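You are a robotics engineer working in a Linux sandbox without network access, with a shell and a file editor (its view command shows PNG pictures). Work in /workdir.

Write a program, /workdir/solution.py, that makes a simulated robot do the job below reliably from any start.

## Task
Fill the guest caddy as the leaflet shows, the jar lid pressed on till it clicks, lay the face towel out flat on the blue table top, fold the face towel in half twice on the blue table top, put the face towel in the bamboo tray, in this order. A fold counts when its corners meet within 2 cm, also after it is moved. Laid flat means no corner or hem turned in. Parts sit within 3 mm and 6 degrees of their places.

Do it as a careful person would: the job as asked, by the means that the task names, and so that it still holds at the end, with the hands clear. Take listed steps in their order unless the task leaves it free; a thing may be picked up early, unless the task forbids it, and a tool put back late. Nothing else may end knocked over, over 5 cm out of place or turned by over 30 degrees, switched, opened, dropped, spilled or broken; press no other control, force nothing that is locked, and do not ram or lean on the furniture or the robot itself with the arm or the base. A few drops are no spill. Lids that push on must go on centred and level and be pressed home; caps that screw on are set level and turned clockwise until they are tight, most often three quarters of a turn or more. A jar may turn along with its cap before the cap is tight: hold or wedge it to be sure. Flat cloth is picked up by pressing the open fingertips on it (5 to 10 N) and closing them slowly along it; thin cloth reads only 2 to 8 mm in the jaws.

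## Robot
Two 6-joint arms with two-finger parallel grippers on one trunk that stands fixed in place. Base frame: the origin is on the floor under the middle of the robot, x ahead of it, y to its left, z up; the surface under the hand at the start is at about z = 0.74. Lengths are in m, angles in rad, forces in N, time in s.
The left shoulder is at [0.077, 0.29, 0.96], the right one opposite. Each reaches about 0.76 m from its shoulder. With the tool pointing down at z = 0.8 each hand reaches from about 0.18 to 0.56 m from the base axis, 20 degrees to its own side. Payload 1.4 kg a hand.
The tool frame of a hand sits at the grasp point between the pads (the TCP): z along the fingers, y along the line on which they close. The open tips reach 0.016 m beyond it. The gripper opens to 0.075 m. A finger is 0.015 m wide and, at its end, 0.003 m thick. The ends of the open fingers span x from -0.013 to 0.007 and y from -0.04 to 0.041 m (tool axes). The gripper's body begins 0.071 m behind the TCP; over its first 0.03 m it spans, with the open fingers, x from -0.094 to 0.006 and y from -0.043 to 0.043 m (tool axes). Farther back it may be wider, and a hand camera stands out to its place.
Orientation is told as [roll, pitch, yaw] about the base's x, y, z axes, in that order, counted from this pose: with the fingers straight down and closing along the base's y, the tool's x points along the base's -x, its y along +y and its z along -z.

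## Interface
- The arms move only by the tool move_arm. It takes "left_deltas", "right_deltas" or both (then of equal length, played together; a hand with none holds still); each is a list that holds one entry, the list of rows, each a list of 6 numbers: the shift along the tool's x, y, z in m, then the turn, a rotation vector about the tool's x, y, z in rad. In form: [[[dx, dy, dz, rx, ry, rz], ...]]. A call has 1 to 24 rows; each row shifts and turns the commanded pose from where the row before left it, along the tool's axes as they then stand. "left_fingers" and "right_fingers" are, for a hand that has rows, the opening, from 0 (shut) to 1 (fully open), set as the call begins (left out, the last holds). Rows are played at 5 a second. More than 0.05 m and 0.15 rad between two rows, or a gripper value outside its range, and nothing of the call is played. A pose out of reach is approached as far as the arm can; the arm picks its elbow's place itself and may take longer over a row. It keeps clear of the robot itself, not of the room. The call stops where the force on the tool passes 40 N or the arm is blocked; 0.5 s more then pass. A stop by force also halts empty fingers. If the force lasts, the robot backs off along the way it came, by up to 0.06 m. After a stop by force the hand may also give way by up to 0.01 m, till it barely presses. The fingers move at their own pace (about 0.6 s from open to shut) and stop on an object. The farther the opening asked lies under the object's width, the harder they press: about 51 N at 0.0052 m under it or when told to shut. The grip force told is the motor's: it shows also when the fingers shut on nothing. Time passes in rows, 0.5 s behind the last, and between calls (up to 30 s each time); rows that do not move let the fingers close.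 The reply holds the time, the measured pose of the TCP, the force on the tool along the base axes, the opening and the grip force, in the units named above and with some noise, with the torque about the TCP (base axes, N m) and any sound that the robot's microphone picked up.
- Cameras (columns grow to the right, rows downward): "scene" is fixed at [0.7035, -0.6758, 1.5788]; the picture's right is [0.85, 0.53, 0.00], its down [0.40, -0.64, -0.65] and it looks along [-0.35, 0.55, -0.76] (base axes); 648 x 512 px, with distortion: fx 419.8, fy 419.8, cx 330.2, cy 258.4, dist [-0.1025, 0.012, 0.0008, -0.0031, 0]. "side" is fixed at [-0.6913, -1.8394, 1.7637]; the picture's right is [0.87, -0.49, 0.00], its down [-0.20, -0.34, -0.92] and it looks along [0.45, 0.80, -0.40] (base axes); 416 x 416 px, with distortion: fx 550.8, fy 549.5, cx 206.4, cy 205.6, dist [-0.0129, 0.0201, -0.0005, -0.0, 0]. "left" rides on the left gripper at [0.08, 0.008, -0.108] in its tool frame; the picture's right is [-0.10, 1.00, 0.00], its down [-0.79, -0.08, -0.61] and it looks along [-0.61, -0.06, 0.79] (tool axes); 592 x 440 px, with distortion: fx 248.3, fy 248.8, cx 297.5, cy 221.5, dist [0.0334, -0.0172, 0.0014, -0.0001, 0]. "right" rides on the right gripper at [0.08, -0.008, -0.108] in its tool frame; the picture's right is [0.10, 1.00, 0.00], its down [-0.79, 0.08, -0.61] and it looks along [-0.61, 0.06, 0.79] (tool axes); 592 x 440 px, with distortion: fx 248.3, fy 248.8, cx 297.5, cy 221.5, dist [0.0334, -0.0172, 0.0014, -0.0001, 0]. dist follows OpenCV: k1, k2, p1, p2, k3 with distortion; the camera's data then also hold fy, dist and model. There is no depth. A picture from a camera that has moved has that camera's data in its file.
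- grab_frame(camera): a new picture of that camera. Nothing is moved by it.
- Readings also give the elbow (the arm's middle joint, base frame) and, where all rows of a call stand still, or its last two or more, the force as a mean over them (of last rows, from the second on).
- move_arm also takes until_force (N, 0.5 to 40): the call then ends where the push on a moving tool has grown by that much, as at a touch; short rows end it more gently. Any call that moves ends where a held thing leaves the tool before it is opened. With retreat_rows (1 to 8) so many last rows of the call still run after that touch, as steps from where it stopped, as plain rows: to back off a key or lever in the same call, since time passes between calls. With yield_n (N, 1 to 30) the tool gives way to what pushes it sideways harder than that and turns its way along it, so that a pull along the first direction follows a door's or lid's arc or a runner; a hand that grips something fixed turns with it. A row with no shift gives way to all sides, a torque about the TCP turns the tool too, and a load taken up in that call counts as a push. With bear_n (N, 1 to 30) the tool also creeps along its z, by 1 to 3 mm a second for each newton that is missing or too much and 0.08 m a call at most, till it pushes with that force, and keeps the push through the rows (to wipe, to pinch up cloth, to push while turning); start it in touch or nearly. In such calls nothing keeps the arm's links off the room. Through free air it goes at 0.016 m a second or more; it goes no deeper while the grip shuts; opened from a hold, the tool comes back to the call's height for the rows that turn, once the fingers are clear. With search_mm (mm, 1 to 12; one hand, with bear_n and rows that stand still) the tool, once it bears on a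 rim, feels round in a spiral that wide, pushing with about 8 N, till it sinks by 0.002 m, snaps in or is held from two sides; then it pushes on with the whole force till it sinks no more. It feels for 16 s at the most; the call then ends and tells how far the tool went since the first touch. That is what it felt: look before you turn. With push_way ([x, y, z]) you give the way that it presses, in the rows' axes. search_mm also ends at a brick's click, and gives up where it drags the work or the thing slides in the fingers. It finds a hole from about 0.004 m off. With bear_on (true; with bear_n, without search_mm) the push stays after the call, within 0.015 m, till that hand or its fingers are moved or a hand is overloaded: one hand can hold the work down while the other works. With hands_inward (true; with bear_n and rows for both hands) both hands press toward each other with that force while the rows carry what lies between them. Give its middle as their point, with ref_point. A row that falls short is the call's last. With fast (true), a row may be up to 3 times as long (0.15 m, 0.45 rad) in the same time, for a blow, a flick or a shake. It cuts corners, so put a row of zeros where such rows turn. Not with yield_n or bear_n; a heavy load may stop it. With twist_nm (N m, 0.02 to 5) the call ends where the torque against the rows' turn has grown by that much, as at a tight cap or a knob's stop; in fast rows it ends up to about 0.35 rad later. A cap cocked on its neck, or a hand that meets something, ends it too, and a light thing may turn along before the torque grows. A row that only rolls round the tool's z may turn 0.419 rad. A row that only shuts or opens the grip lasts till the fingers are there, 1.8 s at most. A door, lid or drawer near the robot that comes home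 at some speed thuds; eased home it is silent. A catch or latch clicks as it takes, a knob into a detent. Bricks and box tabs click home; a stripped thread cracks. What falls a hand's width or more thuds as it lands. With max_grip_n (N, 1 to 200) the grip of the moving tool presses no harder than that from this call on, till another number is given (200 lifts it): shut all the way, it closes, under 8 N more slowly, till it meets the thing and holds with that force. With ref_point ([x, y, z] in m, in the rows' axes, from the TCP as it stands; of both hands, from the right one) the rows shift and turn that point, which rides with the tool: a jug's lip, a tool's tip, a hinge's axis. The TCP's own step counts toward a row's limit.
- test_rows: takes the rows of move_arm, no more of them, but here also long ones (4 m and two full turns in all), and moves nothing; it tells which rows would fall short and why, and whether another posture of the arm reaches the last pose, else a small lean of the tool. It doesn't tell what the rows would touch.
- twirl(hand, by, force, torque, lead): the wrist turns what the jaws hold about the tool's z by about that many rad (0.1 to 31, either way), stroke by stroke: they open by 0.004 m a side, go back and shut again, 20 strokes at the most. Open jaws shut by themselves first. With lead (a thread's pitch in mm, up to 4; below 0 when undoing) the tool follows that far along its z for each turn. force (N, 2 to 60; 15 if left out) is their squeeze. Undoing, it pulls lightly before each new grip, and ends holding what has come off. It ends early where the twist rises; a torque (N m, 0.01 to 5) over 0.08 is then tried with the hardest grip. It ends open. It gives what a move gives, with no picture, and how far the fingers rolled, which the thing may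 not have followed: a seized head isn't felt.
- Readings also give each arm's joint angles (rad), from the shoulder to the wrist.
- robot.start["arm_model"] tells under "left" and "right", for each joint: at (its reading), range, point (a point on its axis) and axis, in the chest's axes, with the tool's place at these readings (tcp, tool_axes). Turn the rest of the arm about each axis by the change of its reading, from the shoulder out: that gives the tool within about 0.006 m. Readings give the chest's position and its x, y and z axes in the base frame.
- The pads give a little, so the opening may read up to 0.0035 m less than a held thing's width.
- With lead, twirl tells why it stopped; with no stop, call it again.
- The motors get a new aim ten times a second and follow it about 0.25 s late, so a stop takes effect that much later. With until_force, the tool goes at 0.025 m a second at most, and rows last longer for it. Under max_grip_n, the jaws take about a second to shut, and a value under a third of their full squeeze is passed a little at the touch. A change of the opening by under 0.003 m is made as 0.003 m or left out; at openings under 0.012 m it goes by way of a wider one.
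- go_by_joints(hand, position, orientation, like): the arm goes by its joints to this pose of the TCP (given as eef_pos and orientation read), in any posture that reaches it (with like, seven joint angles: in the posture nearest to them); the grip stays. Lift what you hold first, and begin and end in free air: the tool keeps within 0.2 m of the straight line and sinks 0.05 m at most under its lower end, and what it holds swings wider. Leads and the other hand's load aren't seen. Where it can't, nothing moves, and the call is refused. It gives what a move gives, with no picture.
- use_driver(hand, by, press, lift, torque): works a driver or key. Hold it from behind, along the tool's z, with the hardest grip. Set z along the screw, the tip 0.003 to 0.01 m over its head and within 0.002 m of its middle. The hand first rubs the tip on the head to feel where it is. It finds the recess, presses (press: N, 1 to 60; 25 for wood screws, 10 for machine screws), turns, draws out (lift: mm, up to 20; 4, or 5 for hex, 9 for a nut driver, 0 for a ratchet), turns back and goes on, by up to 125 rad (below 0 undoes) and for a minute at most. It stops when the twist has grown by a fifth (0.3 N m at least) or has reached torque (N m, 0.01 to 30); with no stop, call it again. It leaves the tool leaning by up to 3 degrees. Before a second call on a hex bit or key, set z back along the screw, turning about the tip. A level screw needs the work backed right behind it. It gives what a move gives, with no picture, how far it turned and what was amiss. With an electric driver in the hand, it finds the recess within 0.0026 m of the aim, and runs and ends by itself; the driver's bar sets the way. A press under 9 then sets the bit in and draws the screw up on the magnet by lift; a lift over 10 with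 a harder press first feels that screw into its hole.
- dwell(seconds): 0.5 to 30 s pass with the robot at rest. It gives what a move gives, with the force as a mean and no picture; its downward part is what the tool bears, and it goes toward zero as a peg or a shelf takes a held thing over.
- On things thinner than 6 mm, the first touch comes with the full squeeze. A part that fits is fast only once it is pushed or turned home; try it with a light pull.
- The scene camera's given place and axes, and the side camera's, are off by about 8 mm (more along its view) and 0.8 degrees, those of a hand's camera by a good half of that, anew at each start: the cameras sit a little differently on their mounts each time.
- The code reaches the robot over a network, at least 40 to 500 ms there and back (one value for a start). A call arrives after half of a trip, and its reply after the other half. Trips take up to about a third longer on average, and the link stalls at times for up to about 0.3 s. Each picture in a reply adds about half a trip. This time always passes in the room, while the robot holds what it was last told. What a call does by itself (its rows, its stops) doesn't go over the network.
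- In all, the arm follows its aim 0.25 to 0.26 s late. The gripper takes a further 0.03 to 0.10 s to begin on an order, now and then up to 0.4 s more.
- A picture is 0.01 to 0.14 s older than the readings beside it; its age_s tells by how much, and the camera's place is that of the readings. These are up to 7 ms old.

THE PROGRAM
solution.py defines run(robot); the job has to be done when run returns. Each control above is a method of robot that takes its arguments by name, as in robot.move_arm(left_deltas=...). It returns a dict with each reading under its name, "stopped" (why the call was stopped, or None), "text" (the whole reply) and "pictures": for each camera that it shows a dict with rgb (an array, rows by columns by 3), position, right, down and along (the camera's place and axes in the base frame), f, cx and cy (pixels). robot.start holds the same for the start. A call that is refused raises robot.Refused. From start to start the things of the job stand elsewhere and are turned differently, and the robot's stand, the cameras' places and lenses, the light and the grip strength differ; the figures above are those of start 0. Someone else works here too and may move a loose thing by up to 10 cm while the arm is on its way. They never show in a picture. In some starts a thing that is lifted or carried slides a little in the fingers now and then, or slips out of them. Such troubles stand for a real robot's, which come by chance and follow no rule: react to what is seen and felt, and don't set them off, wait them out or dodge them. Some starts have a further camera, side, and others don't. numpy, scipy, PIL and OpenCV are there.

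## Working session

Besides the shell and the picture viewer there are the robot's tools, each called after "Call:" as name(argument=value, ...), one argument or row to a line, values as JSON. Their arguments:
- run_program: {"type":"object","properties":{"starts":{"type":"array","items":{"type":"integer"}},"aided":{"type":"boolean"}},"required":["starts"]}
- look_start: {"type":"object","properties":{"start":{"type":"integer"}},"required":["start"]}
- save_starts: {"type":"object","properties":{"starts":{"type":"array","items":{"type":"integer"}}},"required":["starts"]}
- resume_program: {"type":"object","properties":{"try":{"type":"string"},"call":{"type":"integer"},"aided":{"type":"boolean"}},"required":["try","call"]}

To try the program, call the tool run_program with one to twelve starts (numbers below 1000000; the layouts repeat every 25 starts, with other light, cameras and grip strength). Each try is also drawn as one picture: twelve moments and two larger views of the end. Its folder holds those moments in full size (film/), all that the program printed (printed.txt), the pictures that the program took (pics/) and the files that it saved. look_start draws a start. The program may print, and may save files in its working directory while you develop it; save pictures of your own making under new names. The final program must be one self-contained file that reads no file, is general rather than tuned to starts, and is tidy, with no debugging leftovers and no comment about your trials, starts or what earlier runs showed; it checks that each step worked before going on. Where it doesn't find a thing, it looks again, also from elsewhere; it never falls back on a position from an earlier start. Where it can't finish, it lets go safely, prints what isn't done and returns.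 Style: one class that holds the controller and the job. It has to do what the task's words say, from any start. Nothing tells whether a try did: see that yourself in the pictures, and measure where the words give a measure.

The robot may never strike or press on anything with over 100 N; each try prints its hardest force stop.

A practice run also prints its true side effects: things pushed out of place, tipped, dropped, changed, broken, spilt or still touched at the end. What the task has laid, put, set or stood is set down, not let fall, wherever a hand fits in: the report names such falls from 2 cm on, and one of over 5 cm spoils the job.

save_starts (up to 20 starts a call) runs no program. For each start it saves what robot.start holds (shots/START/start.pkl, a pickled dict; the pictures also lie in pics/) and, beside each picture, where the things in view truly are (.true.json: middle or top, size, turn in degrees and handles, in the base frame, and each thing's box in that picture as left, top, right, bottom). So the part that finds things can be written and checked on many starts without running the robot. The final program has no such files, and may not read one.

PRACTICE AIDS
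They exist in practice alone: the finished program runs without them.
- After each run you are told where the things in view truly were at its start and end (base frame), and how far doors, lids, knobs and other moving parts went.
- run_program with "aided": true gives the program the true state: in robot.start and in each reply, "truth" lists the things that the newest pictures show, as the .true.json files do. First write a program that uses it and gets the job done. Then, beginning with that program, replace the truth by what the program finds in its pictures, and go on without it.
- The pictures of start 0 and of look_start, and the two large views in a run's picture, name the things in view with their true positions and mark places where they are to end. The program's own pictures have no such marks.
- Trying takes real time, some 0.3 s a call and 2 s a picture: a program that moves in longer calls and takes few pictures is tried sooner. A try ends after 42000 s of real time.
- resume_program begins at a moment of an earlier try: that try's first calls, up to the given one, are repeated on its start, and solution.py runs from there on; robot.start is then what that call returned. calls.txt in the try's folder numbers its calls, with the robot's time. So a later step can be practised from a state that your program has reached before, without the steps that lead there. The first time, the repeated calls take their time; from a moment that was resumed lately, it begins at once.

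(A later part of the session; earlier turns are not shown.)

```bash
cd /workdir/dev; cat lib.py; cat t_near.py t_raw.py; sed -n 1,60p ../src/37_body.py; grep -n "def tip_at\|def pose_of\|def tool_axes\|^TIP\|def raised" -A6 ../src/*.py | head -60
```

```text
import glob,sys,pickle,json,os,time
sys.path.insert(0,'/workdir/dev')
open('/tmp/all.py','w').write(''.join(open(_f).read() for _f in sorted(glob.glob('/workdir/src/*.py'))))
exec(compile(open('/tmp/all.py').read(),'/tmp/all.py','exec'))
from cam import load, truth
from montage import montage
np.set_printoptions(precision=2,suppress=True,linewidth=200)
NAMES={'soap dish':'dish','guest soap':'soap','balm jar':'jar','jar lid':'lid','lotion bottle':'bottle','tooth mug':'mug','guest caddy':'caddy','bamboo tray':'tray','leaflet':'leaflet'}
def rpy(o): return Rotation.from_euler('xyz',o).as_matrix()@DOWN
def bgr(v): return np.ascontiguousarray(np.clip(v['rgb'] if isinstance(v,dict) else v.rgb,0,255).astype(np.uint8)[...,::-1])
def true_pose(t):
    return np.array([t['centre'][0],t['centre'][1],t['foot_top_z'][0]]),yawed(np.radians(t['yaw']+90))
def big(v,s=3): return cv2.resize(bgr(v),None,fx=s,fy=s,interpolation=cv2.INTER_CUBIC)
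def dots(o,uv,s=3,col=(0,0,255),r=1):
    for a in np.reshape(uv,(-1,2)):
        if np.abs(a).max()<5000: cv2.circle(o,tuple(((a+0.5)*s-0.5).round().astype(int).tolist()),r,col,-1)

def log(*a): print(*a)
def run_log(r):
    D=pickle.load(open(glob.glob(f'/workdir/runs/{r}/log.pkl')[0],'rb'))
    for n,kw,rr in D['calls']:
        for p in (rr.get('pictures') or {}).values(): p['rgb']=cv2.imdecode(p['rgb'],1)
    return D
class Fake:
    def __init__(s,start): s.start=start
    def grab_frame(s,camera): return s.r
    def dwell(s,seconds): return s.reading
def replay(r,upto=None):
    "yields (call number, job, view, reply) for each hand picture"
    D=run_log(r); rb=Fake(D['start']); J=GuestCaddyJob(rb)
    for i,(n,kw,rr) in enumerate(D['calls'][:upto]):
        if n=='grab_frame':
            if kw['camera'] in HANDS: rb.r=rr; yield i+1,J,J.look(kw['camera']),rr
        elif 'left_eef_pos' in rr: J.reading=rr
def top(views,c,half=0.25,z=0.744,s=1000):
    g=np.moveaxis(np.mgrid[c[0]+half:c[0]-half:-1/s,c[1]+half:c[1]-half:-1/s],0,-1)
    ims=[sample(v.rgb,project(v,np.dstack([g,np.full(g.shape[:2],z)]))) for v in views]
    o=np.ascontiguousarray(np.max(ims,0).astype(np.uint8)[...,::-1])
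    return o,(lambda p:((np.array(c[:2])+half-np.array(p)[...,:2])*s)[...,::-1])
def towel_truth(rr): return next((t for t in rr.get('truth') or [] if t['name']=='face towel'),None)
def draw_cloth(views,cl,t=None,half=0.22):
    o,px=top(views,cl.middle,half)
    dots(o,px(cl.points[cl.seen][::4]),1,(0,255,0),0); dots(o,px(cl.points[~cl.seen][::4]),1,(0,0,255),1)
    for c in cloth_corners(cl):
        cv2.line(o,tuple(px(c.xy).astype(int).tolist()),tuple(px(c.xy+.03*c.inward).astype(int).tolist()),(255,0,0),2); cv2.putText(o,'%.1f'%c.doubt,tuple((px(c.xy-.01*c.inward)+[-20,0]).astype(int).tolist()),0,.4,(120,0,0),1)
    H=hems(cl)[:2]
    for k,h in enumerate(H):
        a,b=[px(e.xy).astype(int) for e in h.ends]; cv2.line(o,tuple(a.tolist()),tuple(b.tolist()),(255,0,255),2-k); cv2.putText(o,'%.1f'%h.doubt,tuple(((a+b)//2).tolist()),0,.5,(0,0,0),2)
    if t:
        for i,c in enumerate(t['own_corners']): dots(o,px(c),1,(0,0,255),3); cv2.putText(o,str(i),tuple((px(c)+4).astype(int).tolist()),0,.5,(0,0,255),1)
    return o
def layout(s):
    T={}
    for k in (s%25+25,s%25):
        if k<40: T.update(truth(k))
    return T
class Replayer:
    "feeds a run's logged replies to the present code, whatever it asks; stops at the first call of another kind"
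    Refused=RuntimeError
    def __init__(s,r): s.D=run_log(r); s.start=s.D['start']; s.i=0
def states(r):
    return pickle.load(open(f'/workdir/runs/{r}/states.pkl','rb'))
def job_at(D,S,k):
    "the job as it was just before grab_frame call k, with a robot that returns that picture"
    J=GuestCaddyJob.__new__(GuestCaddyJob); vars(J).update(pickle.loads(S[k])); J.robot=Fake(D['start']); J.robot.r=D['calls'][k-1][2]; J.robot.reading=J.reading
    if 'arms' not in D: D['arms']=GuestCaddyJob(J.robot).arms
    J.arms=D['arms']; vars(J).setdefault('sag',dict.fromkeys(HANDS,np.zeros(6))); vars(J).setdefault('had_mishap',False); vars(J).setdefault('shifted',[]); vars(J).setdefault('lag',dict.fromkeys(HANDS,LAG)); return J
def restore(r,call,D=None):
    D=D or run_log(r); J=job_at(D,states(r),call)
    return J,D['calls'][call-1][1]['camera'],J.robot.r
def overlay(J,v,s=2,crop=(0,300)):
    o=big(v,s)
    for n,t in J.things.items():
        if n in J.held: g=J.held[n]; t=Record(p=v.tcp+v.tool@g.p,axes=v.tool@g.axes)
        if overlap(v,n,v.dark.astype(np.float32),v.dark*0,t.p,t.axes)[1]<.05: continue
        pts=bright_edges(v,n,t.p,t.axes)[0] if len(SHAPES[n].edges) else outline(v,n,t.p,t.axes)[0]
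        dots(o,project(v,pts),s,(0,0,255) if n in J.held else (255,0,0),1)
    return o[crop[0]*s:crop[1]*s]
from lib import *
ims=[]
for a in sys.argv[1:]:
    r,k,n=a.split(':'); r=r.replace('_','_start')
    J,h,rr=restore(r,int(k)); v=J.look(h); th=J.things[n]
    hid=J.covered(v,n); m=colour_mask(v,SHAPES[n].colours); own=own_colours(v,n,th.p,th.axes,hid)
    canvas=np.zeros_like(hid); draw_bodies(canvas,v,SHAPES[n].bodies,th.p,th.axes); c=canvas>0
    print(a,'table',J.table[h],'red %.2f blue %.2f light %.2f'%tuple(np.median(x[c]) for x in (v.red,v.blue,v.light)),np.round(overlap(v,n,m,hid,th.p,th.axes),2),np.round(overlap(v,n,own,hid,th.p,th.axes),2),J.see_part([v],n,th.p))
    J.things[n]=th; f=fit_closely(v,n,th.p,th.axes,np.diag([0.004,0.004,.1,0.004,0.004,0.0007])**2,hid); print('   fit',f.share,f.count,np.round(f.twist*1000,1))
    ims.append(np.hstack([bgr(v),np.dstack([m*255,m*255,np.maximum(m,hid*.5)*255]).astype(np.uint8)])[:330])
cv2.imwrite('/workdir/view/a.png',np.vstack(ims))
from lib import *
cols=int(sys.argv[1]); ims=[]; S=float(os.environ.get('S',1.3))
for a in sys.argv[2:]:
    r,*ks=a.split(':'); D=run_log(r.replace('_','_start'))
    for k in ks:
        p=[list(c[2]['pictures'].values())[0] for c in D['calls'][:int(k)] if c[2].get('pictures')][-1]
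        ims.append(cv2.putText(cv2.resize(bgr(p)[:340,100:500],None,fx=S,fy=S),r+':'+k,(5,20),0,.7,(0,0,255),2))
while len(ims)%cols: ims.append(ims[0]*0)
cv2.imwrite('/workdir/view/a.png',np.vstack([np.hstack(ims[i:i+cols]) for i in range(0,len(ims),cols)]))


# ---------------------------------------------------------------------------- keeping clear

TIP = np.array([0.001, 0.0, 0.016])   # middle of the fingers' ends, in the tool frame
PAD = np.array([-0.002, 0.0, 0.016])  # where the pads take a part, at their ends


def block(x, y, z, step=0.018):
    """Points all over a box, given by its ranges."""
    lines = [np.linspace(low, high, int((high - low) / step) + 2) for low, high in (x, y, z)]
    return np.array(list(product(*lines)))


HAND_BODY = np.vstack([
    block((-0.094, 0.007), (-0.046, 0.046), (-0.1, -0.06)),
    block((-0.076, -0.012), (-0.032, 0.032), (-0.22, -0.1), 0.03),
    block((-0.022, 0.022), (-0.03, 0.03), (-0.025, 0.0), 0.015) @ rot([0.0, 0.66, 0.0])
    + [0.08, 0.0, -0.108],
    block((0.0, 0.055), (-0.012, 0.012), (-0.145, -0.115))])
# Cuts through a finger: z, how far its front stands out along -x, and its thickness.
FINGER_CUTS = [(0.016, 0.006, 0.003), (0.008, 0.014, 0.0045), (-0.004, 0.026, 0.007),
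               (-0.014, 0.037, 0.011), (-0.024, 0.048, 0.015), (-0.035, 0.062, 0.025),
               (-0.045, 0.075, 0.035), (-0.06, 0.094, 0.035)]
FINGER = np.vstack([block((-front, 0.008), (0.0, thick), (z, z), 0.01)
                    for z, front, thick in FINGER_CUTS])


def hand_points(p, axes, opening):
    finger = FINGER + [0.0, opening / 2, 0.0]
    return np.vstack([HAND_BODY, finger, finger * [1, -1, 1]]) @ axes.T + p


def hand_mask(view, opening):
    """Where the view's own hand hides the room."""
    canvas, level = np.zeros_like(view.dark), FINGER[:, 2]
    pieces = [FINGER[(level <= low[0]) & (level >= high[0])] + [0.0, opening / 2, 0.0]
              for low, high in zip(FINGER_CUTS, FINGER_CUTS[1:])]
    draw_bodies(canvas, view, pieces + [piece * [1, -1, 1] for piece in pieces]
                + [block((-0.094, 0.007), (-0.075, 0.075), (-0.1, -0.06), 0.2)],
                view.tcp, view.tool)
    thick = cv2.morphologyEx(view.dark, cv2.MORPH_OPEN, np.ones((25, 25), np.uint8))
    thick[:len(thick) // 2] = 0
    return (cv2.dilate(canvas, np.ones((13, 13), np.uint8)) & view.dark
            | cv2.erode(canvas, np.ones((9, 9), np.uint8)) | thick)


def solid(p, axes, size, corner=0.0):
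    """A box with rounded upright edges; p is the middle of its foot, size as for a shape."""
    return Record(middle=p + axes[:, 2] * size[2] / 2, axes=axes, corner=corner,
                  half=np.array([size[0] - corner, size[1] - corner, size[2] / 2]))


def solid_of(name, thing):
    size = SHAPES[name].size
    return solid(thing.p, thing.axes, size, 0.0 if SHAPES[name].period else size[0])


def gaps(points, solids):
    """The least distance from the points to each of the solids; below zero inside it."""
../src/10_geom.py:20:def tool_axes(yaw=0.0, pitch=0.0, roll=0.0):
../src/10_geom.py-21-    """Axes of a hand that faces the way of yaw; its fingers point ahead by pitch, left by roll."""
../src/10_geom.py-22-    return yawed(yaw) @ rot([roll, 0.0, 0.0]) @ rot([0.0, -pitch, 0.0]) @ DOWN
../src/10_geom.py-23-
../src/10_geom.py-24-
../src/10_geom.py-25-def heading(vector):
../src/10_geom.py-26-    return float(np.arctan2(vector[1], vector[0]))
--
../src/37_body.py:5:TIP = np.array([0.001, 0.0, 0.016])   # middle of the fingers' ends, in the tool frame
../src/37_body.py-6-PAD = np.array([-0.002, 0.0, 0.016])  # where the pads take a part, at their ends
../src/37_body.py-7-
../src/37_body.py-8-
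../src/37_body.py-9-def block(x, y, z, step=0.018):
../src/37_body.py-10-    """Points all over a box, given by its ranges."""
../src/37_body.py-11-    lines = [np.linspace(low, high, int((high - low) / step) + 2) for low, high in (x, y, z)]
--
../src/37_body.py:109:def tip_at(tip, axes):
../src/37_body.py-110-    """The pose that puts the fingers' ends at a place."""
../src/37_body.py-111-    return tip - axes @ TIP, axes
../src/37_body.py-112-
../src/37_body.py-113-
../src/37_body.py:114:def raised(pose, height):
../src/37_body.py-115-    return pose[0] + height * UP, pose[1]
../src/37_body.py-116-
../src/37_body.py-117-
../src/37_body.py:118:def pose_of(spot):
../src/37_body.py-119-    return tip_at(spot.tip, tool_axes(*spot.attitude))
../src/37_body.py-120-
../src/37_body.py-121-
../src/37_body.py-122-def plan_cost(plan):
../src/37_body.py-123-    return sum(option.cost for option in plan.values())
```

```bash
cd /workdir/dev; cat xr.py | cut -c1-220; cat rs.py | cut -c1-200; for r in 048_start6 048_start81 047_start6 048_start31; do echo $r; grep -n "STEP f2\|f1.end\|f2.s" ../runs/$r/log.txt | cut -c1-200; done; ls ../runs/048_start6
```

```text
def snap(J, tag=None):
    return rel(J, tag) if tag else tw(J)
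_ta = tool_axes
def tool_axes(yaw=0.0, pitch=0.0, roll=0.0):
    return yawed(yaw) @ rot([roll, 0.0, 0.0]) @ rot([0.0, -pitch, 0.0]) @ DOWN
def attitude(first, last, share):
    a, b = (np.array([s.yaw, s.pitch, getattr(s, 'roll', 0.0)]) for s in (first, last))
    return a + share * (b - a)
def ridge_spot(J, hand, a, b, inset, bias=0.0, turn=0.0, pitch=None):
    """a, b: corner records of an edge; the hand faces into the cloth"""
    along = unit(b.xy - a.xy); inward = unit(a.inward - (a.inward @ along) * along)
    tip = at((a.xy + b.xy) / 2 + inset * inward + bias * along, CLOTH); f = J.bearing(hand, tip)
    s = Record(tip=tip, yaw=f + wrap(heading(inward) + turn - f), pitch=pitch)
    s.ends = (Record(**vars(a)), Record(**vars(b))); s.inward = inward; s.along = along
    return s
def ridge_sight(J, spots, opening):
    J.travel({h: J.aloft(h, [at(s.tip[:2], CLOTH + 0.06)], [(s.yaw, s.pitch)])[0] for h, s in spots.items()}, opening)
    for h, s in spots.items():
        v = J.look(h); new = [near_corner(v, c) for c in s.ends]
        s.tip = s.tip + at(np.mean([n - c.xy for n, c in zip(new, s.ends)], 0), 0)
        for n, c in zip(new, s.ends): c.xy = n
def ridge_pinch(J, spots, opening, press, grip=50.0):
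    poses = {h: tip_at(s.tip, CLOTH, tool_axes(s.yaw, s.pitch)) for h, s in spots.items()}
    J.move({h: [raised(p, 0.035)] for h, p in poses.items()}, step=0.02)
    for h, p in poses.items(): J.settle(h, raised(p, 0.035))
    J.move({h: [p] for h, p in poses.items()}, step=0.008, press=press, rest=1)
    log('down', {h: im(J.tip(h) - s.tip) for h, s in spots.items()})
    J.grip(dict.fromkeys(spots, 0.0), max_grip_n=grip)
    snap(J, 'pinched')
    J.move({h: [raised(p, 0.015)] for h, p in poses.items()}, step=0.008)
def ridge_lay(J, spots, middle, turn, sign, length=0.135, drag=0.03, low=0.018, high=0.02, roll=0.7, back=0.02, rel_open=0.03, pitches=None):
    """lifts, turns, then lays with the hems trailing; the cloth's middle ends at middle"""
    m0 = np.mean([s.tip[:2] for s in spots.values()], 0); R = yawed(turn)[:2, :2]
    way = sign * R @ unit(-turned_left(spots['left'].tip[:2] - spots['right'].tip[:2]))
    end = {h: middle + 0.07 * way + R @ (s.tip[:2] - m0) for h, s in spots.items()}
    def over(h, far, z): return at(end[h] - far * way, TABLE + z)
    def rolled(k): return {h: Record(yaw=s.yaw + turn, pitch=pitches[h] if pitches else s.pitch, roll=-k * roll * np.sign(way @ yawed(s.yaw + turn)[:2, 1])) for h, s in spots.items()}
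    top = length + high + 0.01
    J.carry({h: [at(s.tip, TABLE + z) for z in (0.06, top)] for h, s in spots.items()}, spots, spots, 0.015, rest=2)
    snap(J, 'hang')
    lines = swung([spots[h].tip for h in HANDS], [over(h, length + drag, 0) for h in HANDS], np.linspace(0, 1, 6))
    J.carry({h: [at(p, TABLE + top) for p in line] for h, line in zip(HANDS, lines)}, spots, rolled(0), 0.015, rest=2)
    steps = [(length + drag - 0.01, length + 0.005), (length - 0.025, length - 0.035)]
    J.carry({h: [over(h, *x) for x in steps] for h in spots}, rolled(0), rolled(0.6), 0.012)
    snap(J, 'landing')
    J.carry({h: [over(h, *x) for x in [(0.05, 0.045), (0.02, low + 0.01), (0.0, low)]] for h in spots}, rolled(0.6), rolled(1), 0.012)
    snap(J, 'laid'); log({h: (J.pose(h)[1][:, 2].round(2).tolist()) for h in spots})
    J.grip(dict.fromkeys(spots, rel_open), rows=2)
    out = {h: at(unit(end[h] - end[OTHER[h]]), 0) for h in spots}
    J.carry({h: [over(h, -back, low + 0.02) + 0.01 * out[h], over(h, -2 * back, 0.08) + 0.03 * out[h]] for h in spots}, rolled(1), rolled(0.5), 0.012)
    snap(J, 'free')
def foldA(J, sq, middle, turn, sign, opening=0.042, press=6.0, inset=0.02, bias=0.0, **k):
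    c = corners_of(sq)
    spots = {'left': ridge_spot(J, 'left', c[0], c[3], inset, -sign * bias, pitch=0.3), 'right': ridge_spot(J, 'right', c[1], c[2], inset, -sign * bias, np.pi, pitch=0.0)}
    ridge_sight(J, spots, opening); ridge_pinch(J, spots, opening, press)
    ridge_lay(J, spots, np.array(middle), turn, sign, **k)
def foldB(J, q, turn, sign, opening=0.045, press=6.0, inset=0.017, bias=0.0, pitch=0.62, **k):
    if norm(q[0] - q[1]) > norm(q[1] - q[2]): q = np.roll(q, -1 if (q[0] - q[1])[0] > 0 else 1, 0)
    if q[0][1] < q[1][1]: q = np.roll(q, 2, 0)
    c = corners_of(q); log('strip', im(q))
    spots = {'left': ridge_spot(J, 'left', c[0], c[3], inset, -sign * bias, pitch=pitch), 'right': ridge_spot(J, 'right', c[1], c[2], inset, -sign * bias, pitch=pitch)}
    J.travel({h: J.aloft(h, [at(s.tip[:2], CLOTH + 0.06)], [(s.yaw, s.pitch)])[0] for h, s in spots.items()}, opening)
    ridge_pinch(J, spots, opening, press)
    ridge_lay(J, spots, q.mean(0), turn, sign, **k)
def flip2(J, opening=0.045, press=6.0, inset=0.03, across=0.065, height=0.09, roll0=0.0, roll=0.85, low=0.025, short=0.045, back=0.025, pitch=0.0, rel_open=0.035):
    t = tw(J); hem = t[:, :2]; far = hem[:, 0].mean() > J.robot.thing('face towel')['centre'][0]
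    L, R = hem[hem[:, 1].argsort()[2:]].mean(0), hem[hem[:, 1].argsort()[:2]].mean(0)
    way = unit(R - L); inw = turned_left(way) * (-1 if far else 1)
    a = L + across * inw; b = R + across * inw
    J.park('left')
    s = Record(tip=at(a + inset * way, CLOTH), yaw=heading(turned_left(way)), pitch=pitch, roll=roll0); spots = {'right': s}
    J.travel({'right': J.aloft('right', [at(s.tip[:2], CLOTH + 0.06)], [(s.yaw, s.pitch)])[0]}, opening)
    ridge_pinch(J, spots, opening, press)
    t = tw(J); R2 = t[t[:, 1].argsort()[:2], :2].mean(0); b = b + R2 - R
    put = Record(yaw=s.yaw, pitch=0.0, roll=roll); mid = Record(yaw=s.yaw, pitch=0.0, roll=roll / 2)
    line = arc(J.tip('right'), at(b - short * way, TABLE + low), height)
    J.carry({'right': line[1:7]}, spots, spots, 0.012); snap(J, 'up')
    J.carry({'right': line[7:14]}, spots, {'right': mid}, 0.012); snap(J, 'top')
    J.carry({'right': line[14:21]}, {'right': mid}, {'right': put}, 0.012); snap(J, 'over')
    J.carry({'right': line[21:]}, {'right': put}, {'right': put}, 0.012); snap(J, 'laid'); J.look('right')
    J.grip({'right': rel_open}, rows=2)
    J.carry({'right': [line[-1] + at(back * way, 0.015), line[-1] + at(2 * back * way, 0.06)]}, {'right': put}, {'right': mid}, 0.012)
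    snap(J, 'free'); J.look('right')
def low_pose(xy, z, yaw, pitch, roll, opening):
    """pose with the inner edge of the lower finger's end at xy, z"""
    axes = tool_axes(yaw, pitch, roll)
    return at(xy, z) - axes @ (TIP + [0, -np.sign(roll) * opening / 2, 0]), axes
def scoop(J, hand, edge, way, stages, press=5.0, pitch=0.0, grip=50.0, looks=False):
    """stages: opening, roll, place of the low tip (from the edge), its height"""
    yaw = wrap(heading(turned_left(way)) - J.bearing(hand, edge), np.pi) + J.bearing(hand, edge)
    sg = np.sign(way @ yawed(yaw)[:2, 1])
    def P(o, r, far, z=0.0): return low_pose(edge + far * way, TABLE + z, yaw, pitch, sg * r, max(o, 0.004))
    first = stages[0][:3]
    J.travel({hand: P(*first, 0.05)}, first[0])
    J.look(hand)
    J.go(hand, P(*first, 0.015), step=0.02); J.settle(hand, P(*first, 0.015))
    J.go(hand, P(*first), step=0.008, press=press, rest=1)
    def tell(tag):
        p, ax = J.pose(hand); w = J.reading[hand + '_opening']; t = p + ax @ (TIP + [0, -sg * w / 2, 0])
        log(tag, 'low tip', im([(t[:2] - edge) @ way, t[2] - TABLE]), 'jaws', mm(w), 'F', J.force(hand).round(0).tolist())
        if looks: J.look(hand)
    tell('down')
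    for st in stages[1:]:
        if len(st) > 4:
            J.go(hand, P(*st[:4]), step=st[4], opening=st[0], max_grip_n=grip)
        else:
            q = reach(J.true_arm(hand), *P(*st))[0]
            aim = q + J.give(hand, q, -press * UP)
            J.play({hand: [J.aims[hand] + s * (aim - J.aims[hand]) for s in (0.2, 0.4, 0.6, 0.8, 1.0)]}, {hand: st[0]}, max_grip_n=grip)
        tell('stage')
    return yaw, sg
def lab(J, hand, end, across=0.055, **k):
    t = tw(J)[:, :2]; L, R = t[t[:, 1].argsort()[2:]], t[t[:, 1].argsort()[:2]]
    way = unit(R.mean(0) - L.mean(0)) * (1 if end == 'L' else -1); mine = L if end == 'L' else R
    inw = turned_left(way); inw = inw * np.sign(inw @ (np.array(J.robot.thing('face towel')['centre'][:2]) - t.mean(0)))
    edge = mine[np.argmin(mine @ way)] + across * inw
    yaw, sg = scoop(J, hand, edge, way, **k); snap(J, 'pinched')
    p, ax = J.pose(hand)
    J.go(hand, (p + at(0.02 * way, 0.06), ax), step=0.01); J.look(hand); J.grip({hand: 0.0}, rows=12); t = snap(J); t = t[np.argsort(-t[:, 2])[:2]]; log('HELD', mm(J.reading[hand + '_opening']), 'corners along fingers', 
    J.go(hand, (p + at(-0.012 * way, 0.003), ax), step=0.01)
    J.grip({hand: 0.03}, rows=2); J.go(hand, (p + at(-0.04 * way, 0.01), ax), (p + at(-0.04 * way, 0.06), ax), step=0.01); snap(J, 'free')
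def flip3(J, across=0.06, height=0.095, roll=0.55, low=0.016, short=0.012, pitch=0.45, rel_open=0.024, out=((0.014, 0.008), (0.035, 0.05)), **k):
    hand = 'right'
    t = tw(J)[:, :2]; L, R = t[t[:, 1].argsort()[2:]], t[t[:, 1].argsort()[:2]]
    way = unit(R.mean(0) - L.mean(0))
    inw = turned_left(way); inw = inw * np.sign(inw @ (np.array(J.robot.thing('face towel')['centre'][:2]) - t.mean(0)))
    edge = L[np.argmin(L @ way)] + across * inw
    J.park('left')
    yaw, sg = scoop(J, hand, edge, way, pitch=pitch, **k); t = snap(J, 'pinched')[:, :2]
    L, R = t[t[:, 1].argsort()[2:]], t[t[:, 1].argsort()[:2]]
    goal = R.mean(0) + ((J.tip(hand)[:2] - L.mean(0)) @ inw) * inw - short * way
    line = arc(J.tip(hand), at(goal, TABLE + low), height); r0 = sg * k['stages'][-1][1]
    rolls = r0 + (roll - r0) * np.linspace(0, 1, 25)
    poses = [tip_at(p, p[2], tool_axes(yaw, pitch, r)) for p, r in zip(line, rolls)]
    for a, b, tag in ((1, 7, 'up'), (7, 14, 'top'), (14, 21, 'over'), (21, 25, 'laid')):
        J.go(hand, *poses[a:b], step=0.02); snap(J, tag)
    J.look(hand)
    J.grip({hand: rel_open}, rows=2); snap(J, 'landing'); p, ax = poses[-1]
    J.go(hand, *[(p + at(f * way, z), ax) for f, z in out], step=0.01); snap(J, 'free'); J.look(hand)
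    return way, inw, yaw
def transfer(J, way, inw, across=0.05, pitch=0.0, roll=0.6, **k):
    hand = 'right'; t = tw(J)[:, :2]
    edge = t.mean(0) + ((t - t.mean(0)) @ way).max() * way + across * inw
    yaw, sg = scoop(J, hand, edge, -way, pitch=pitch, **k); snap(J, 'pinched')
    p, ax = J.pose(hand); tip = J.tip(hand)
    tray = J.things['tray'].p; end = at(tray[:2] + [-0.068, 0.075 - across], TABLE + 0.025); fw = np.array([1.0, 0, 0])
    def P(tip, y, r): return tip_at(tip, tip[2], tool_axes(y, pitch, r))
    J.go(hand, P(tip + at(-0.02 * way, 0.06), yaw, 0.4), P(tip + at(-0.07 * way, 0.14), yaw, 0.3), P(tip + at(-0.1 * way, 0.19), yaw, 0.2), step=0.015); snap(J, 'hang'); J.look(hand)
    end = at(tray[:2] + [-0.068, -(0.075 - across) * np.sign(inw @ turned_left(way)) * -1], TABLE + 0.025); y2 = -np.pi / 2
    J.go(hand, P(at(end + 0.15 * fw, TABLE + 0.19), y2, 0.3), step=0.02, rest=2); snap(J, 'over')
    J.go(hand, *[P(at(end + f * fw, TABLE + z), y2, r) for f, z, r in ((.15, .16, .3), (.115, .115, .4), (.05, .06, .55), (.02, .035, roll), (0, .027, roll))], step=0.012); snap(J, 'laid'); J.look(hand)
    J.grip({hand: 0.03}, rows=2); p, ax = J.pose(hand)
    J.go(hand, (p - 0.02 * fw + 0.015 * UP, ax), (p - 0.035 * fw + 0.06 * UP, ax), step=0.01); snap(J, 'free'); J.look(hand)
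def strip_truth(J):
    t = tw(J)[:, :2]; c = np.array(J.robot.thing('face towel')['centre'][:2])
    j = 1 + norm(t[1:] - t[0]).argmin(); a = (t[0] + t[j]) / 2; b = (t.sum(0) - 2 * a) / 2
    n = turned_left(unit(b - a)); n = n * np.sign(n @ (c - a))
    q = np.array([a, b, b + 0.14 * n, a + 0.14 * n]); q = q[np.argsort([heading(p - q.mean(0)) for p in q])]
    return np.roll(q, -np.argmin((q - q.mean(0)) @ [1.0, -1.0]), 0)
def twist(J, hand, c0, c1, angle, press=4.0, opening=0.07, yaw0=None):
    yaw0 = J.bearing(hand, c0) - angle / 2 if yaw0 is None else yaw0
    def P(s, z=0.008): return tip_at(c0 + s * (c1 - c0), TABLE + z, tool_axes(yaw0 + s * angle))
    J.park(OTHER[hand]); J.travel({hand: P(0, 0.05)}, opening)
    J.go(hand, P(0), step=0.01, press=press, rest=1)
    qs = J.route(hand, [P(s) for s in np.linspace(0, 1, 21)[1:]], [1] * 20)[1:]
    J.play({hand: [q + J.give(hand, q, -press * UP) for q in qs]}); snap(J, 'laid'); log(J.force(hand), heading(J.pose(hand)[1][:, 1]) - np.pi / 2 - yaw0)
    J.go(hand, P(1, 0.06), step=0.012); snap(J, 'free')
def layers(J, tag, way):
    """corner offsets along way (longer = more) and across, from the mean"""
    c = tw(J); d = c[:, :2] - c[:, :2].mean(0)
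    log(tag, 'LAYERS along', im(d @ way), 'across', im(d @ turned_left(way)), 'z', im(c[:, 2] - TABLE), 'wide', im(norm(d[:, None] - d).max()))
def transferA(J, crease, way, stages, press=5.0, roll=0.6, low=0.025, length=0.13, drag=0.02, margin=0.035, side=0.0, rel_open=0.03):
    hand = 'right'; J.park('left')
    yaw, sg = scoop(J, hand, crease, way, stages, press=press); snap(J, 'pinched'); layers(J, 'gripped', way); J.look(hand)
    tip = J.tip(hand); r0 = stages[-1][1]
    def P(xy, z, y, r): return tip_at(xy, TABLE + z, tool_axes(y, 0.0, sg * r))
    J.go(hand, P(tip[:2] + 0.015 * way, 0.06, yaw, r0), P(tip[:2] + 0.06 * way, 0.13, yaw, 0.4), P(tip[:2] + 0.08 * way, 0.19, yaw, 0.3), step=0.015); snap(J, 'hang')
    fw = yawed(side)[:2, 0]; y2 = yaw + wrap(side - heading(way)); end = J.things['tray'].p[:2] - (0.1 - margin) * fw
    J.go(hand, P(end + (length + drag) * fw, 0.19, y2, 0.3), step=0.02, rest=2); snap(J, 'over')
    J.go(hand, *[P(end + f * fw, z + .005, y2, r) for f, z, r in ((length + drag - .01, length + .005, .3), (length - .025, length - .035, .4), (.05, .045, roll), (.02, low + .01, roll), (0, low, roll))], step=0.012); sn
    J.grip({hand: rel_open}, rows=2); p, ax = J.pose(hand)
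    J.go(hand, (p + at(-0.015 * fw, 0.02), ax), (p + at(-0.03 * fw, 0.06), ax), step=0.01); snap(J, 'free'); layers(J, 'TRAY', fw)
def foldC(J, q, crease, sign, open1=0.045, open2=0.06, press=6.0, press2=3.0, inset1=0.012, inset2=0.025, bias=0.0, pitch=0.62, lift=0.05, inward=0.0, z2=0.008, stop=False, **k):
    if norm(q[0] - q[1]) > norm(q[1] - q[2]): q = np.roll(q, -1 if (q[0] - q[1])[0] > 0 else 1, 0)
    if q[0][1] < q[1][1]: q = np.roll(q, 2, 0)
    c = corners_of(q); log('strip', im(q)); hem = OTHER[crease]; ins = {crease: inset1, hem: inset2}
    spots = {'left': ridge_spot(J, 'left', c[0], c[3], ins['left'], -sign * bias, pitch=pitch), 'right': ridge_spot(J, 'right', c[1], c[2], ins['right'], -sign * bias, pitch=pitch)}
    J.travel({h: J.aloft(h, [at(s.tip[:2], CLOTH + 0.06)], [(s.yaw, s.pitch)])[0] for h, s in spots.items()}, open1)
    J.grip({hem: open2}, rows=1)
    s = spots[crease]; ridge_pinch(J, {crease: s}, open1, press)
    J.go(crease, tip_at(s.tip[:2] + inward * s.inward, CLOTH + lift, tool_axes(s.yaw, s.pitch)), step=0.008); snap(J, 'up'); J.look(hem); J.look(crease)
    s = spots[hem]; pose = tip_at(s.tip, TABLE + z2, tool_axes(s.yaw, s.pitch))
    J.go(hem, raised(pose, 0.04), step=0.02); J.settle(hem, raised(pose, 0.04)); J.go(hem, pose, step=0.008, press=press2, rest=1); J.look(hem)
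    J.grip({hem: 0.0}, max_grip_n=50.0); snap(J, 'pinched'); J.look(hem)
    J.go(hem, raised(pose, lift), step=0.008); J.look(hem)
    if not stop: ridge_lay(J, spots, q.mean(0), 0.0, sign, **k)
def foldD(J, q, sign, stages=((.075, .035), (.075, 0.0)), press=6.0, inset=0.02, bias=0.0, pitch=0.62, hem='left', stop=False, **k):
    if norm(q[0] - q[1]) > norm(q[1] - q[2]): q = np.roll(q, -1 if (q[0] - q[1])[0] > 0 else 1, 0)
    if q[0][1] < q[1][1]: q = np.roll(q, 2, 0)
    c = corners_of(q); log('strip', im(q))
    spots = {'left': ridge_spot(J, 'left', c[0], c[3], inset, -sign * bias, pitch=pitch), 'right': ridge_spot(J, 'right', c[1], c[2], inset, -sign * bias, pitch=pitch)}
    J.travel({h: J.aloft(h, [at(s.tip[:2], CLOTH + 0.06)], [(s.yaw, s.pitch)])[0] for h, s in spots.items()}, stages[0][0])
    poses = {h: tip_at(s.tip, CLOTH, tool_axes(s.yaw, s.pitch)) for h, s in spots.items()}
    J.move({h: [raised(p, 0.03)] for h, p in poses.items()}, step=0.02)
    for h, p in poses.items(): J.settle(h, raised(p, 0.03))
    for i, (o1, o2, *z) in enumerate(stages):
        if i:
            J.move({h: [raised(p, 0.016)] for h, p in poses.items()}, step=0.008); J.grip(dict.fromkeys(spots, o1), rows=2); J.look(hem)
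        if z: J.move({h: [raised(p, z[0])] for h, p in poses.items()}, step=0.008)
        else: J.move({h: [p] for h, p in poses.items()}, step=0.008, press=press, rest=1)
        J.grip(dict.fromkeys(spots, o2), max_grip_n=50.0); snap(J, 'pinched'); J.look(hem)
    J.move({h: [raised(p, 0.04)] for h, p in poses.items()}, step=0.008); J.look(hem)
    if not stop: ridge_lay(J, spots, q.mean(0), 0.0, sign, **k)
def zig(J, q, grips, opening=0.048, roll=0.25, press=7.0, L=0.285, drag=0.04, over=0.165, radius=0.135, low=0.02, put_roll=0.5, F=None, hang_pitch=None, short=0.0, rel_open=0.024):
    """near end of a strip along x; grips: hand -> (offset to the left of the end's middle, pitch)"""
    if norm(q[0] - q[1]) > norm(q[1] - q[2]): q = np.roll(q, -1 if (q[0] - q[1])[0] > 0 else 1, 0)
    if q[0][1] < q[1][1]: q = np.roll(q, 2, 0)
    way = unit(q[3] - q[0]); left = turned_left(way); t = tw(J)[:, :2]; held = np.argsort(t @ way)[:2]; free = np.argsort(t @ way)[2:]
    mid = (q[0] + q[1]) / 2; mid = mid + ((t[held] - mid) @ way).min() * way
    yaw = {h: heading(way) - SIDE[h] * np.pi / 2 for h in grips}; sg = {h: np.sign(way @ yawed(yaw[h])[:2, 1]) for h in grips}
    def P(h, o, far, z): return low_pose(mid + grips[h][0] * left + far * way, TABLE + z, yaw[h], grips[h][1], sg[h] * roll, max(o, 0.004))
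    J.park(*[h for h in HANDS if h not in grips])
    J.travel({h: P(h, opening, -0.007, 0.05) for h in grips}, opening)
    J.move({h: [P(h, opening, -0.007, 0.015)] for h in grips}, step=0.02)
    for h in grips: J.settle(h, P(h, opening, -0.007, 0.015))
    J.move({h: [P(h, opening, -0.007, 0.0)] for h in grips}, step=0.008, press=press, rest=1)
    aims = {}
    for h in grips:
        qq = reach(J.true_arm(h), *P(h, 0.0, opening / 2, 0.008))[0]; aim = qq + J.give(h, qq, -press * UP)
        aims[h] = [J.aims[h] + s * (aim - J.aims[h]) for s in (0.2, 0.4, 0.6, 0.8, 1.0)]
    J.play(aims, dict.fromkeys(grips, 0.0), max_grip_n=50.0); snap(J, 'pinched')
    for h in grips: J.look(h)
    F = mid if F is None else np.array(F)
    def line(base, pts): return {h: [at(base + grips[h][0] * left + f * way, TABLE + z) for f, z in pts] for h in grips}
    def att(r, p=None): return {h: Record(yaw=yaw[h], pitch=grips[h][1] if p is None else p, roll=sg[h] * r) for h in grips}
    J.carry(line(mid, [(0.03, 0.06), (0.1, 0.2), (0.13, L + 0.03)]), att(roll), att(0.0), 0.02, rest=2); snap(J, 'hang')
    J.carry(line(F, [(-drag, L + 0.03)]), att(0.0), att(0.0), 0.02, rest=3)
    J.carry(line(F, [(-drag, L - 0.005), (0.025, L - 0.04), (over, L - over + 0.005)]), att(0.0), att(-0.1), 0.012); snap(J, 'top')
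    t = tw(J)[:, :2]; shift = ((t[free].mean(0) - F) @ way) * way; F = F + shift; log('shift', im(shift))
    pts = [(0.143 - radius * np.cos(a), 0.012 + radius * 0.9 * np.sin(a)) for a in np.linspace(1.45, 0.3, 8)]
    J.carry(line(F, pts[:4]), att(-0.1), att(put_roll / 2), 0.012); snap(J, 'over')
    J.carry(line(F, pts[4:]), att(put_roll / 2), att(put_roll), 0.012); snap(J, 'landing')
    for h in grips: J.look(h)
    t = tw(J)[:, :2]; d = t[free].mean(0) - t[held].mean(0) + short * way; log('correct', im(d @ way), im(d @ left))
    tips = {h: at(J.tip(h)[:2] + d, TABLE + low) for h in grips}
    J.carry({h: [tips[h]] for h in grips}, att(put_roll), att(put_roll), 0.008); snap(J, 'laid'); layers(J, 'held', -way)
    J.grip(dict.fromkeys(grips, rel_open), rows=2)
    J.carry({h: [tips[h] + at(-0.016 * way, 0.006), tips[h] + at(-0.035 * way, 0.05)] for h in grips}, att(put_roll), att(put_roll), 0.01); snap(J, 'free')
# rs.py RUN CALL exp.py 'VAR=...' : builds solution.py that goes on from the state saved just before look CALL+1
from lib import *
import base64,zlib
r,n,exp=sys.argv[1:4]; n=int(n); D=pickle.load(open(f'/workdir/runs/{r}/log.pkl','rb')); S=states(r)
st=pickle.loads(S[n+1]); st['arms']=D.get('arms') or GuestCaddyJob(Fake(D['start'])).arms
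src=''.join(open(f).read() for f in sorted(glob.glob('/workdir/src/*.py'))+['/workdir/dev/'+x for x in ('harness.py','spy.py','xw.py','xr.py')])
src+=f'''
import base64, zlib
{sys.argv[4] if len(sys.argv)>4 else ''}
def resumed(robot):
    J = GuestCaddyJob.__new__(GuestCaddyJob); vars(J).update(pickle.loads(zlib.decompress(base64.b64decode({base64.b64encode(zlib.compress(pickle.dumps(st)))!r}))))
    J.robot = robot; _T[1] = {n}; robot.calls += [('none', {{}}, {{}})] * {n}; EXTRA.update(arms=J.arms); return J
'''+open('/workdir/dev/'+exp).read()
compile(src,'x','exec'); open('/workdir/solution.py','w').write(src)
048_start6
48:[98 198] f1.end [[448, 119, 747], [528, -162, 745], [525, -169, 743], [439, 116, 743]] open 0.52 near [9, 8, 8, 9] wide 298 [29.6, 29.9] []
51:[102 206] STEP f2
54:[110 217] f2.s1 [[440, 120, 757], [527, -152, 745], [523, -159, 743], [427, 115, 748]] open 0.49 near [14, 8, 8, 14] wide 291 [75.1, 3.4] [[403, 84, 748]]
048_start81
58:[118 227] f1.end [[456, 113, 748], [530, -174, 743], [520, -180, 743], [450, 107, 743]] open 0.51 near [8, 12, 12, 8] wide 300 [29.5, 30.4] []
61:[122 236] STEP f2
64:[129 247] f2.s1 [[453, 106, 769], [529, -164, 743], [520, -171, 743], [445, 110, 755]] open 0.49 near [9, 11, 11, 9] wide 291 [75.0, 5.6] [[410, 89, 747]]
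047_start6
42:[80 141] f1.end [[444, 120, 743], [530, -161, 745], [524, -167, 743], [429, 114, 743]] open 0.51 near [16, 8, 8, 16] wide 298 [29.6, 30.3] []
45:[84 150] STEP f2
48:[92 161] f2.s1 [[434, 121, 763], [529, -152, 744], [526, -159, 743], [423, 111, 759]] open 0.51 near [15, 8, 8, 15] wide 295 [75.1, 3.4] [[392, 78, 753]]
048_start31
55:[113 207] f1.end [[446, 118, 750], [529, -167, 743], [516, -171, 743], [440, 116, 744]] open 0.51 near [6, 14, 14, 6] wide 297 [29.7, 29.7] []
58:[117 215] STEP f2
61:[125 226] f2.s1 [[444, 110, 771], [528, -157, 743], [516, -163, 743], [437, 112, 762]] open 0.5 near [7, 13, 13, 7] wide 286 [74.9, 4.6] [[400, 90, 750]]
calls.txt
film
film.png
log.pkl
log.txt
pics
printed.txt
solution.py
states.pkl
```

```bash
cd /workdir/dev; sed -n 1,200p ../src/57_plan.py
```

```text
    # ------------------------------------------------------------------------ choosing poses

    def solids(self, *but):
        return [solid_of(name, thing) for name, thing in self.things.items()
                if name not in but and name not in self.held] + [self.leaflet] * bool(self.leaflet)

    def reaches(self, hand, *poses, opening=OPENING):
        """Whether the arm takes these poses with something to spare."""
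        arm = self.true_arm(hand)
        for p, axes in poses:
            if norm(p - 0.22 * axes[:, 2] - arm.points[1]) > 0.56:
                return False
            q, miss = reach(arm, p, axes, 0.08)
            if (miss > 5e-4 or body_gap(self.arms[hand], q, opening) < 0.0
                    or inverse(arm, p + 0.012 * unit(p - arm.points[1]), axes, q, 0.08)[1] > 5e-4):
                return False
        return True

    def room(self, hand, pose, opening, rise, solids):
        """The gap that a hand keeps on its way down to a pose; -1 where it cannot get there."""
        poses = [raised(pose, height) for height in {0.0, rise / 2, rise}]
        least = min(gaps(hand_points(*pose, opening), solids).min() for pose in poses)
        return least if least > 0 and self.reaches(hand, *poses, opening=opening) else -1.0

    def apart(self, poses, opening=OPENING):
        return arms_gap(self.arms, {hand: reach(self.true_arm(hand), *poses[hand])[0]
                                    for hand in HANDS}, opening)

    def bearing(self, hand, p):
        return heading(at(p, 0.0) - self.arms[hand].points[0])

    def lifted(self, hand, pose, level):
        """The pose raised to a level, and drawn in or out as far as the arm needs for that."""
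        p, axes = pose
        inward = unit(at(self.arms[hand].points[0] - p, 0.0))
        for pull in sorted(np.arange(-0.08, 0.2, 0.02), key=abs):
            high = at(p, max(p[2], level)) + pull * inward, axes
            if self.reaches(hand, high):
                return high
        return pose

    def leeway(self, paths, opening):
        """By how much moving hands keep farther from things than they should; below 0 if not."""
        routes = self.routes(paths, 0.02)
        arms = {hand: self.true_arm(hand) for hand in HANDS}
        angles, solids, table = {hand: self.angles(hand) for hand in HANDS}, self.solids(), []
        solids += [self.heap] * bool(self.heap) + [TOP] * bool(self.held)
        for stage in zip(*routes.values()):
            angles.update(zip(routes, stage))
            row = [[arms_gap(self.arms, angles, opening) + 0.01]]
            for hand in routes:
                p, axes, joints, _ = forward(arms[hand], angles[hand])
                points = [hand_points(p, axes, opening)] + [
                    (np.vstack(SHAPES[name].bodies) @ grip.axes.T + grip.p) @ axes.T + p
                    for name, grip in self.held.items() if grip.hand == hand]
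                row += [[body_gap(self.arms[hand], angles[hand], opening) + 0.01],
                        gaps(np.vstack(points), solids), gaps(joints[3:], solids) - 0.04]
            table.append(np.concatenate(row))
        wanted = np.minimum(0.02, np.minimum(table[0], table[-1]) - 0.004)
        return (np.array(table) - wanted).min()

    def ways(self, goals):
        """Paths to the goals, the lowest first; a part is rather carried round things than over."""
        yield {hand: [goal] for hand, goal in goals.items()}
        if self.held and list(goals) == ["left"]:
            (p, axes), (end, end_axes) = self.pose("left"), goals["left"]
            aside = at(turned_left(unit((end - p)[:2])), 0.0)
            for shift, share in product((0.0, 0.05, -0.05, 0.1, -0.1), (0.7, 0.5, 0.3, 0.0)):
                spot = p + share * (end - p) + shift * aside
                turned = rot(share * rotvec(end_axes @ axes.T)) @ axes
                via = [(at(spot, z), turned) for z in (p[2], max(p[2], end[2]))]
                if spot[0] > self.near_edge() + 0.03 and self.reaches("left", *via):
                    yield {"left": [*via, goals["left"]]}
        for level in np.arange(0.8, 1.01, 0.02) if self.held else (0.82, 0.86, 0.9, 0.95, 1.0):
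            yield {hand: [self.lifted(hand, pose, level) for pose in (self.pose(hand), goal)] + [goal]
                   for hand, goal in goals.items()}

    def near_edge(self):
        return max(self.table_front or 0.0, STAND.half[0] - 0.02)

    def travel(self, goals, opening=None):
        """Takes hands to their poses by the lowest way that is clear."""
        fingers = None if opening is None else dict.fromkeys(goals, opening)
        width = opening or max(self.reading[hand + "_opening"] for hand in goals)
        for _ in range(2):
            ways = []
            for paths in self.ways(goals):
                ways.append((self.leeway(paths, width), paths))
                if ways[-1][0] >= 0:
                    break
            leeway, paths = max(ways, key=lambda way: way[0])
            if leeway < -0.012 and len(goals) > 1:
                self.park("left")
                self.travel({"right": goals["right"]}, opening)
                return self.travel({"left": goals["left"]}, opening)
            if leeway < -0.012:
                raise Trouble("no clear way for the " + " and ".join(goals) + " hand")
            stop = self.move(paths, 0.02 if self.held else 0.035, fingers=fingers)
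            if not stop or all(norm(self.pose(hand)[0] - goals[hand][0]) < 0.012 for hand in goals):
                return
            if "out of reach" not in stop:
                break
        raise Trouble(stop)

    def vantage(self, hand, points):
        """A pose from which the hand's camera shows most of the points, steeply and from near."""
        place, camera = self.cameras[hand]
        shoulder = self.arms[hand].points[0]
        facing, poses, costs = self.bearing(hand, points.mean(0)), [], []
        spots = np.array([at(shoulder + far * yawed(facing + swing)[:, 0], z) for far, swing, z in product(
            np.arange(0.2, 0.56, 0.04), (-0.6, -0.3, 0.0, 0.3, 0.6), (0.92, 0.96, 1.0, 1.04, 1.08))])
        for yaw, pitch in product(np.arange(-1.6, 1.61, 0.4), (-0.15, 0.0, 0.15, 0.3, 0.45)):
            axes = tool_axes(facing + yaw, pitch)
            eyes = spots + axes @ place
            rays = points - eyes[:, None]
            x, y, depth = np.moveaxis(rays @ axes @ camera.T, -1, 0)
            x, y = np.abs(x) / np.maximum(depth, 0.01), y / np.maximum(depth, 0.01)
            shown = (x < 1.1) & (np.abs(y) < 0.82) & ((y < -0.15) | (x > np.minimum(0.55 + 0.75 * y, 0.8)))
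            cost = 3 * (1 - shown.mean(1)) + (norm(rays[..., :2]) / -rays[..., 2]).mean(1) \
                + norm(rays).mean(1)
            poses += [(spot, axes) for spot in spots]
            costs += list(np.where(eyes[:, 0] > STAND.half[0] + 0.01, cost, np.inf))
        return next(poses[i] for i in np.argsort(costs)
                    if self.room(hand, poses[i], OPENING, 0.0, self.solids()) > 0.025)

    def rest_pose(self, hand):
        return np.array([0.29, SIDE[hand] * 0.42, 0.99]), tool_axes(SIDE[hand] * 0.3, 0.05)

    def park(self, *hands):
        """Takes empty hands out to their own sides."""
        goals = {hand: self.rest_pose(hand) for hand in hands
                 if norm(self.pose(hand)[0] - self.rest_pose(hand)[0]) > 0.03}
        if goals:
            if arms_gap(self.arms, {hand: self.angles(hand) for hand in HANDS}, OPENING) < 0.025:
                self.move({hand: [self.lifted(hand, (p + [0.0, SIDE[hand] * 0.03, 0.02], axes), 0.0)]
                           for hand in HANDS for p, axes in [self.pose(hand)]}, step=0.015)
            self.travel(goals, OPENING)
```

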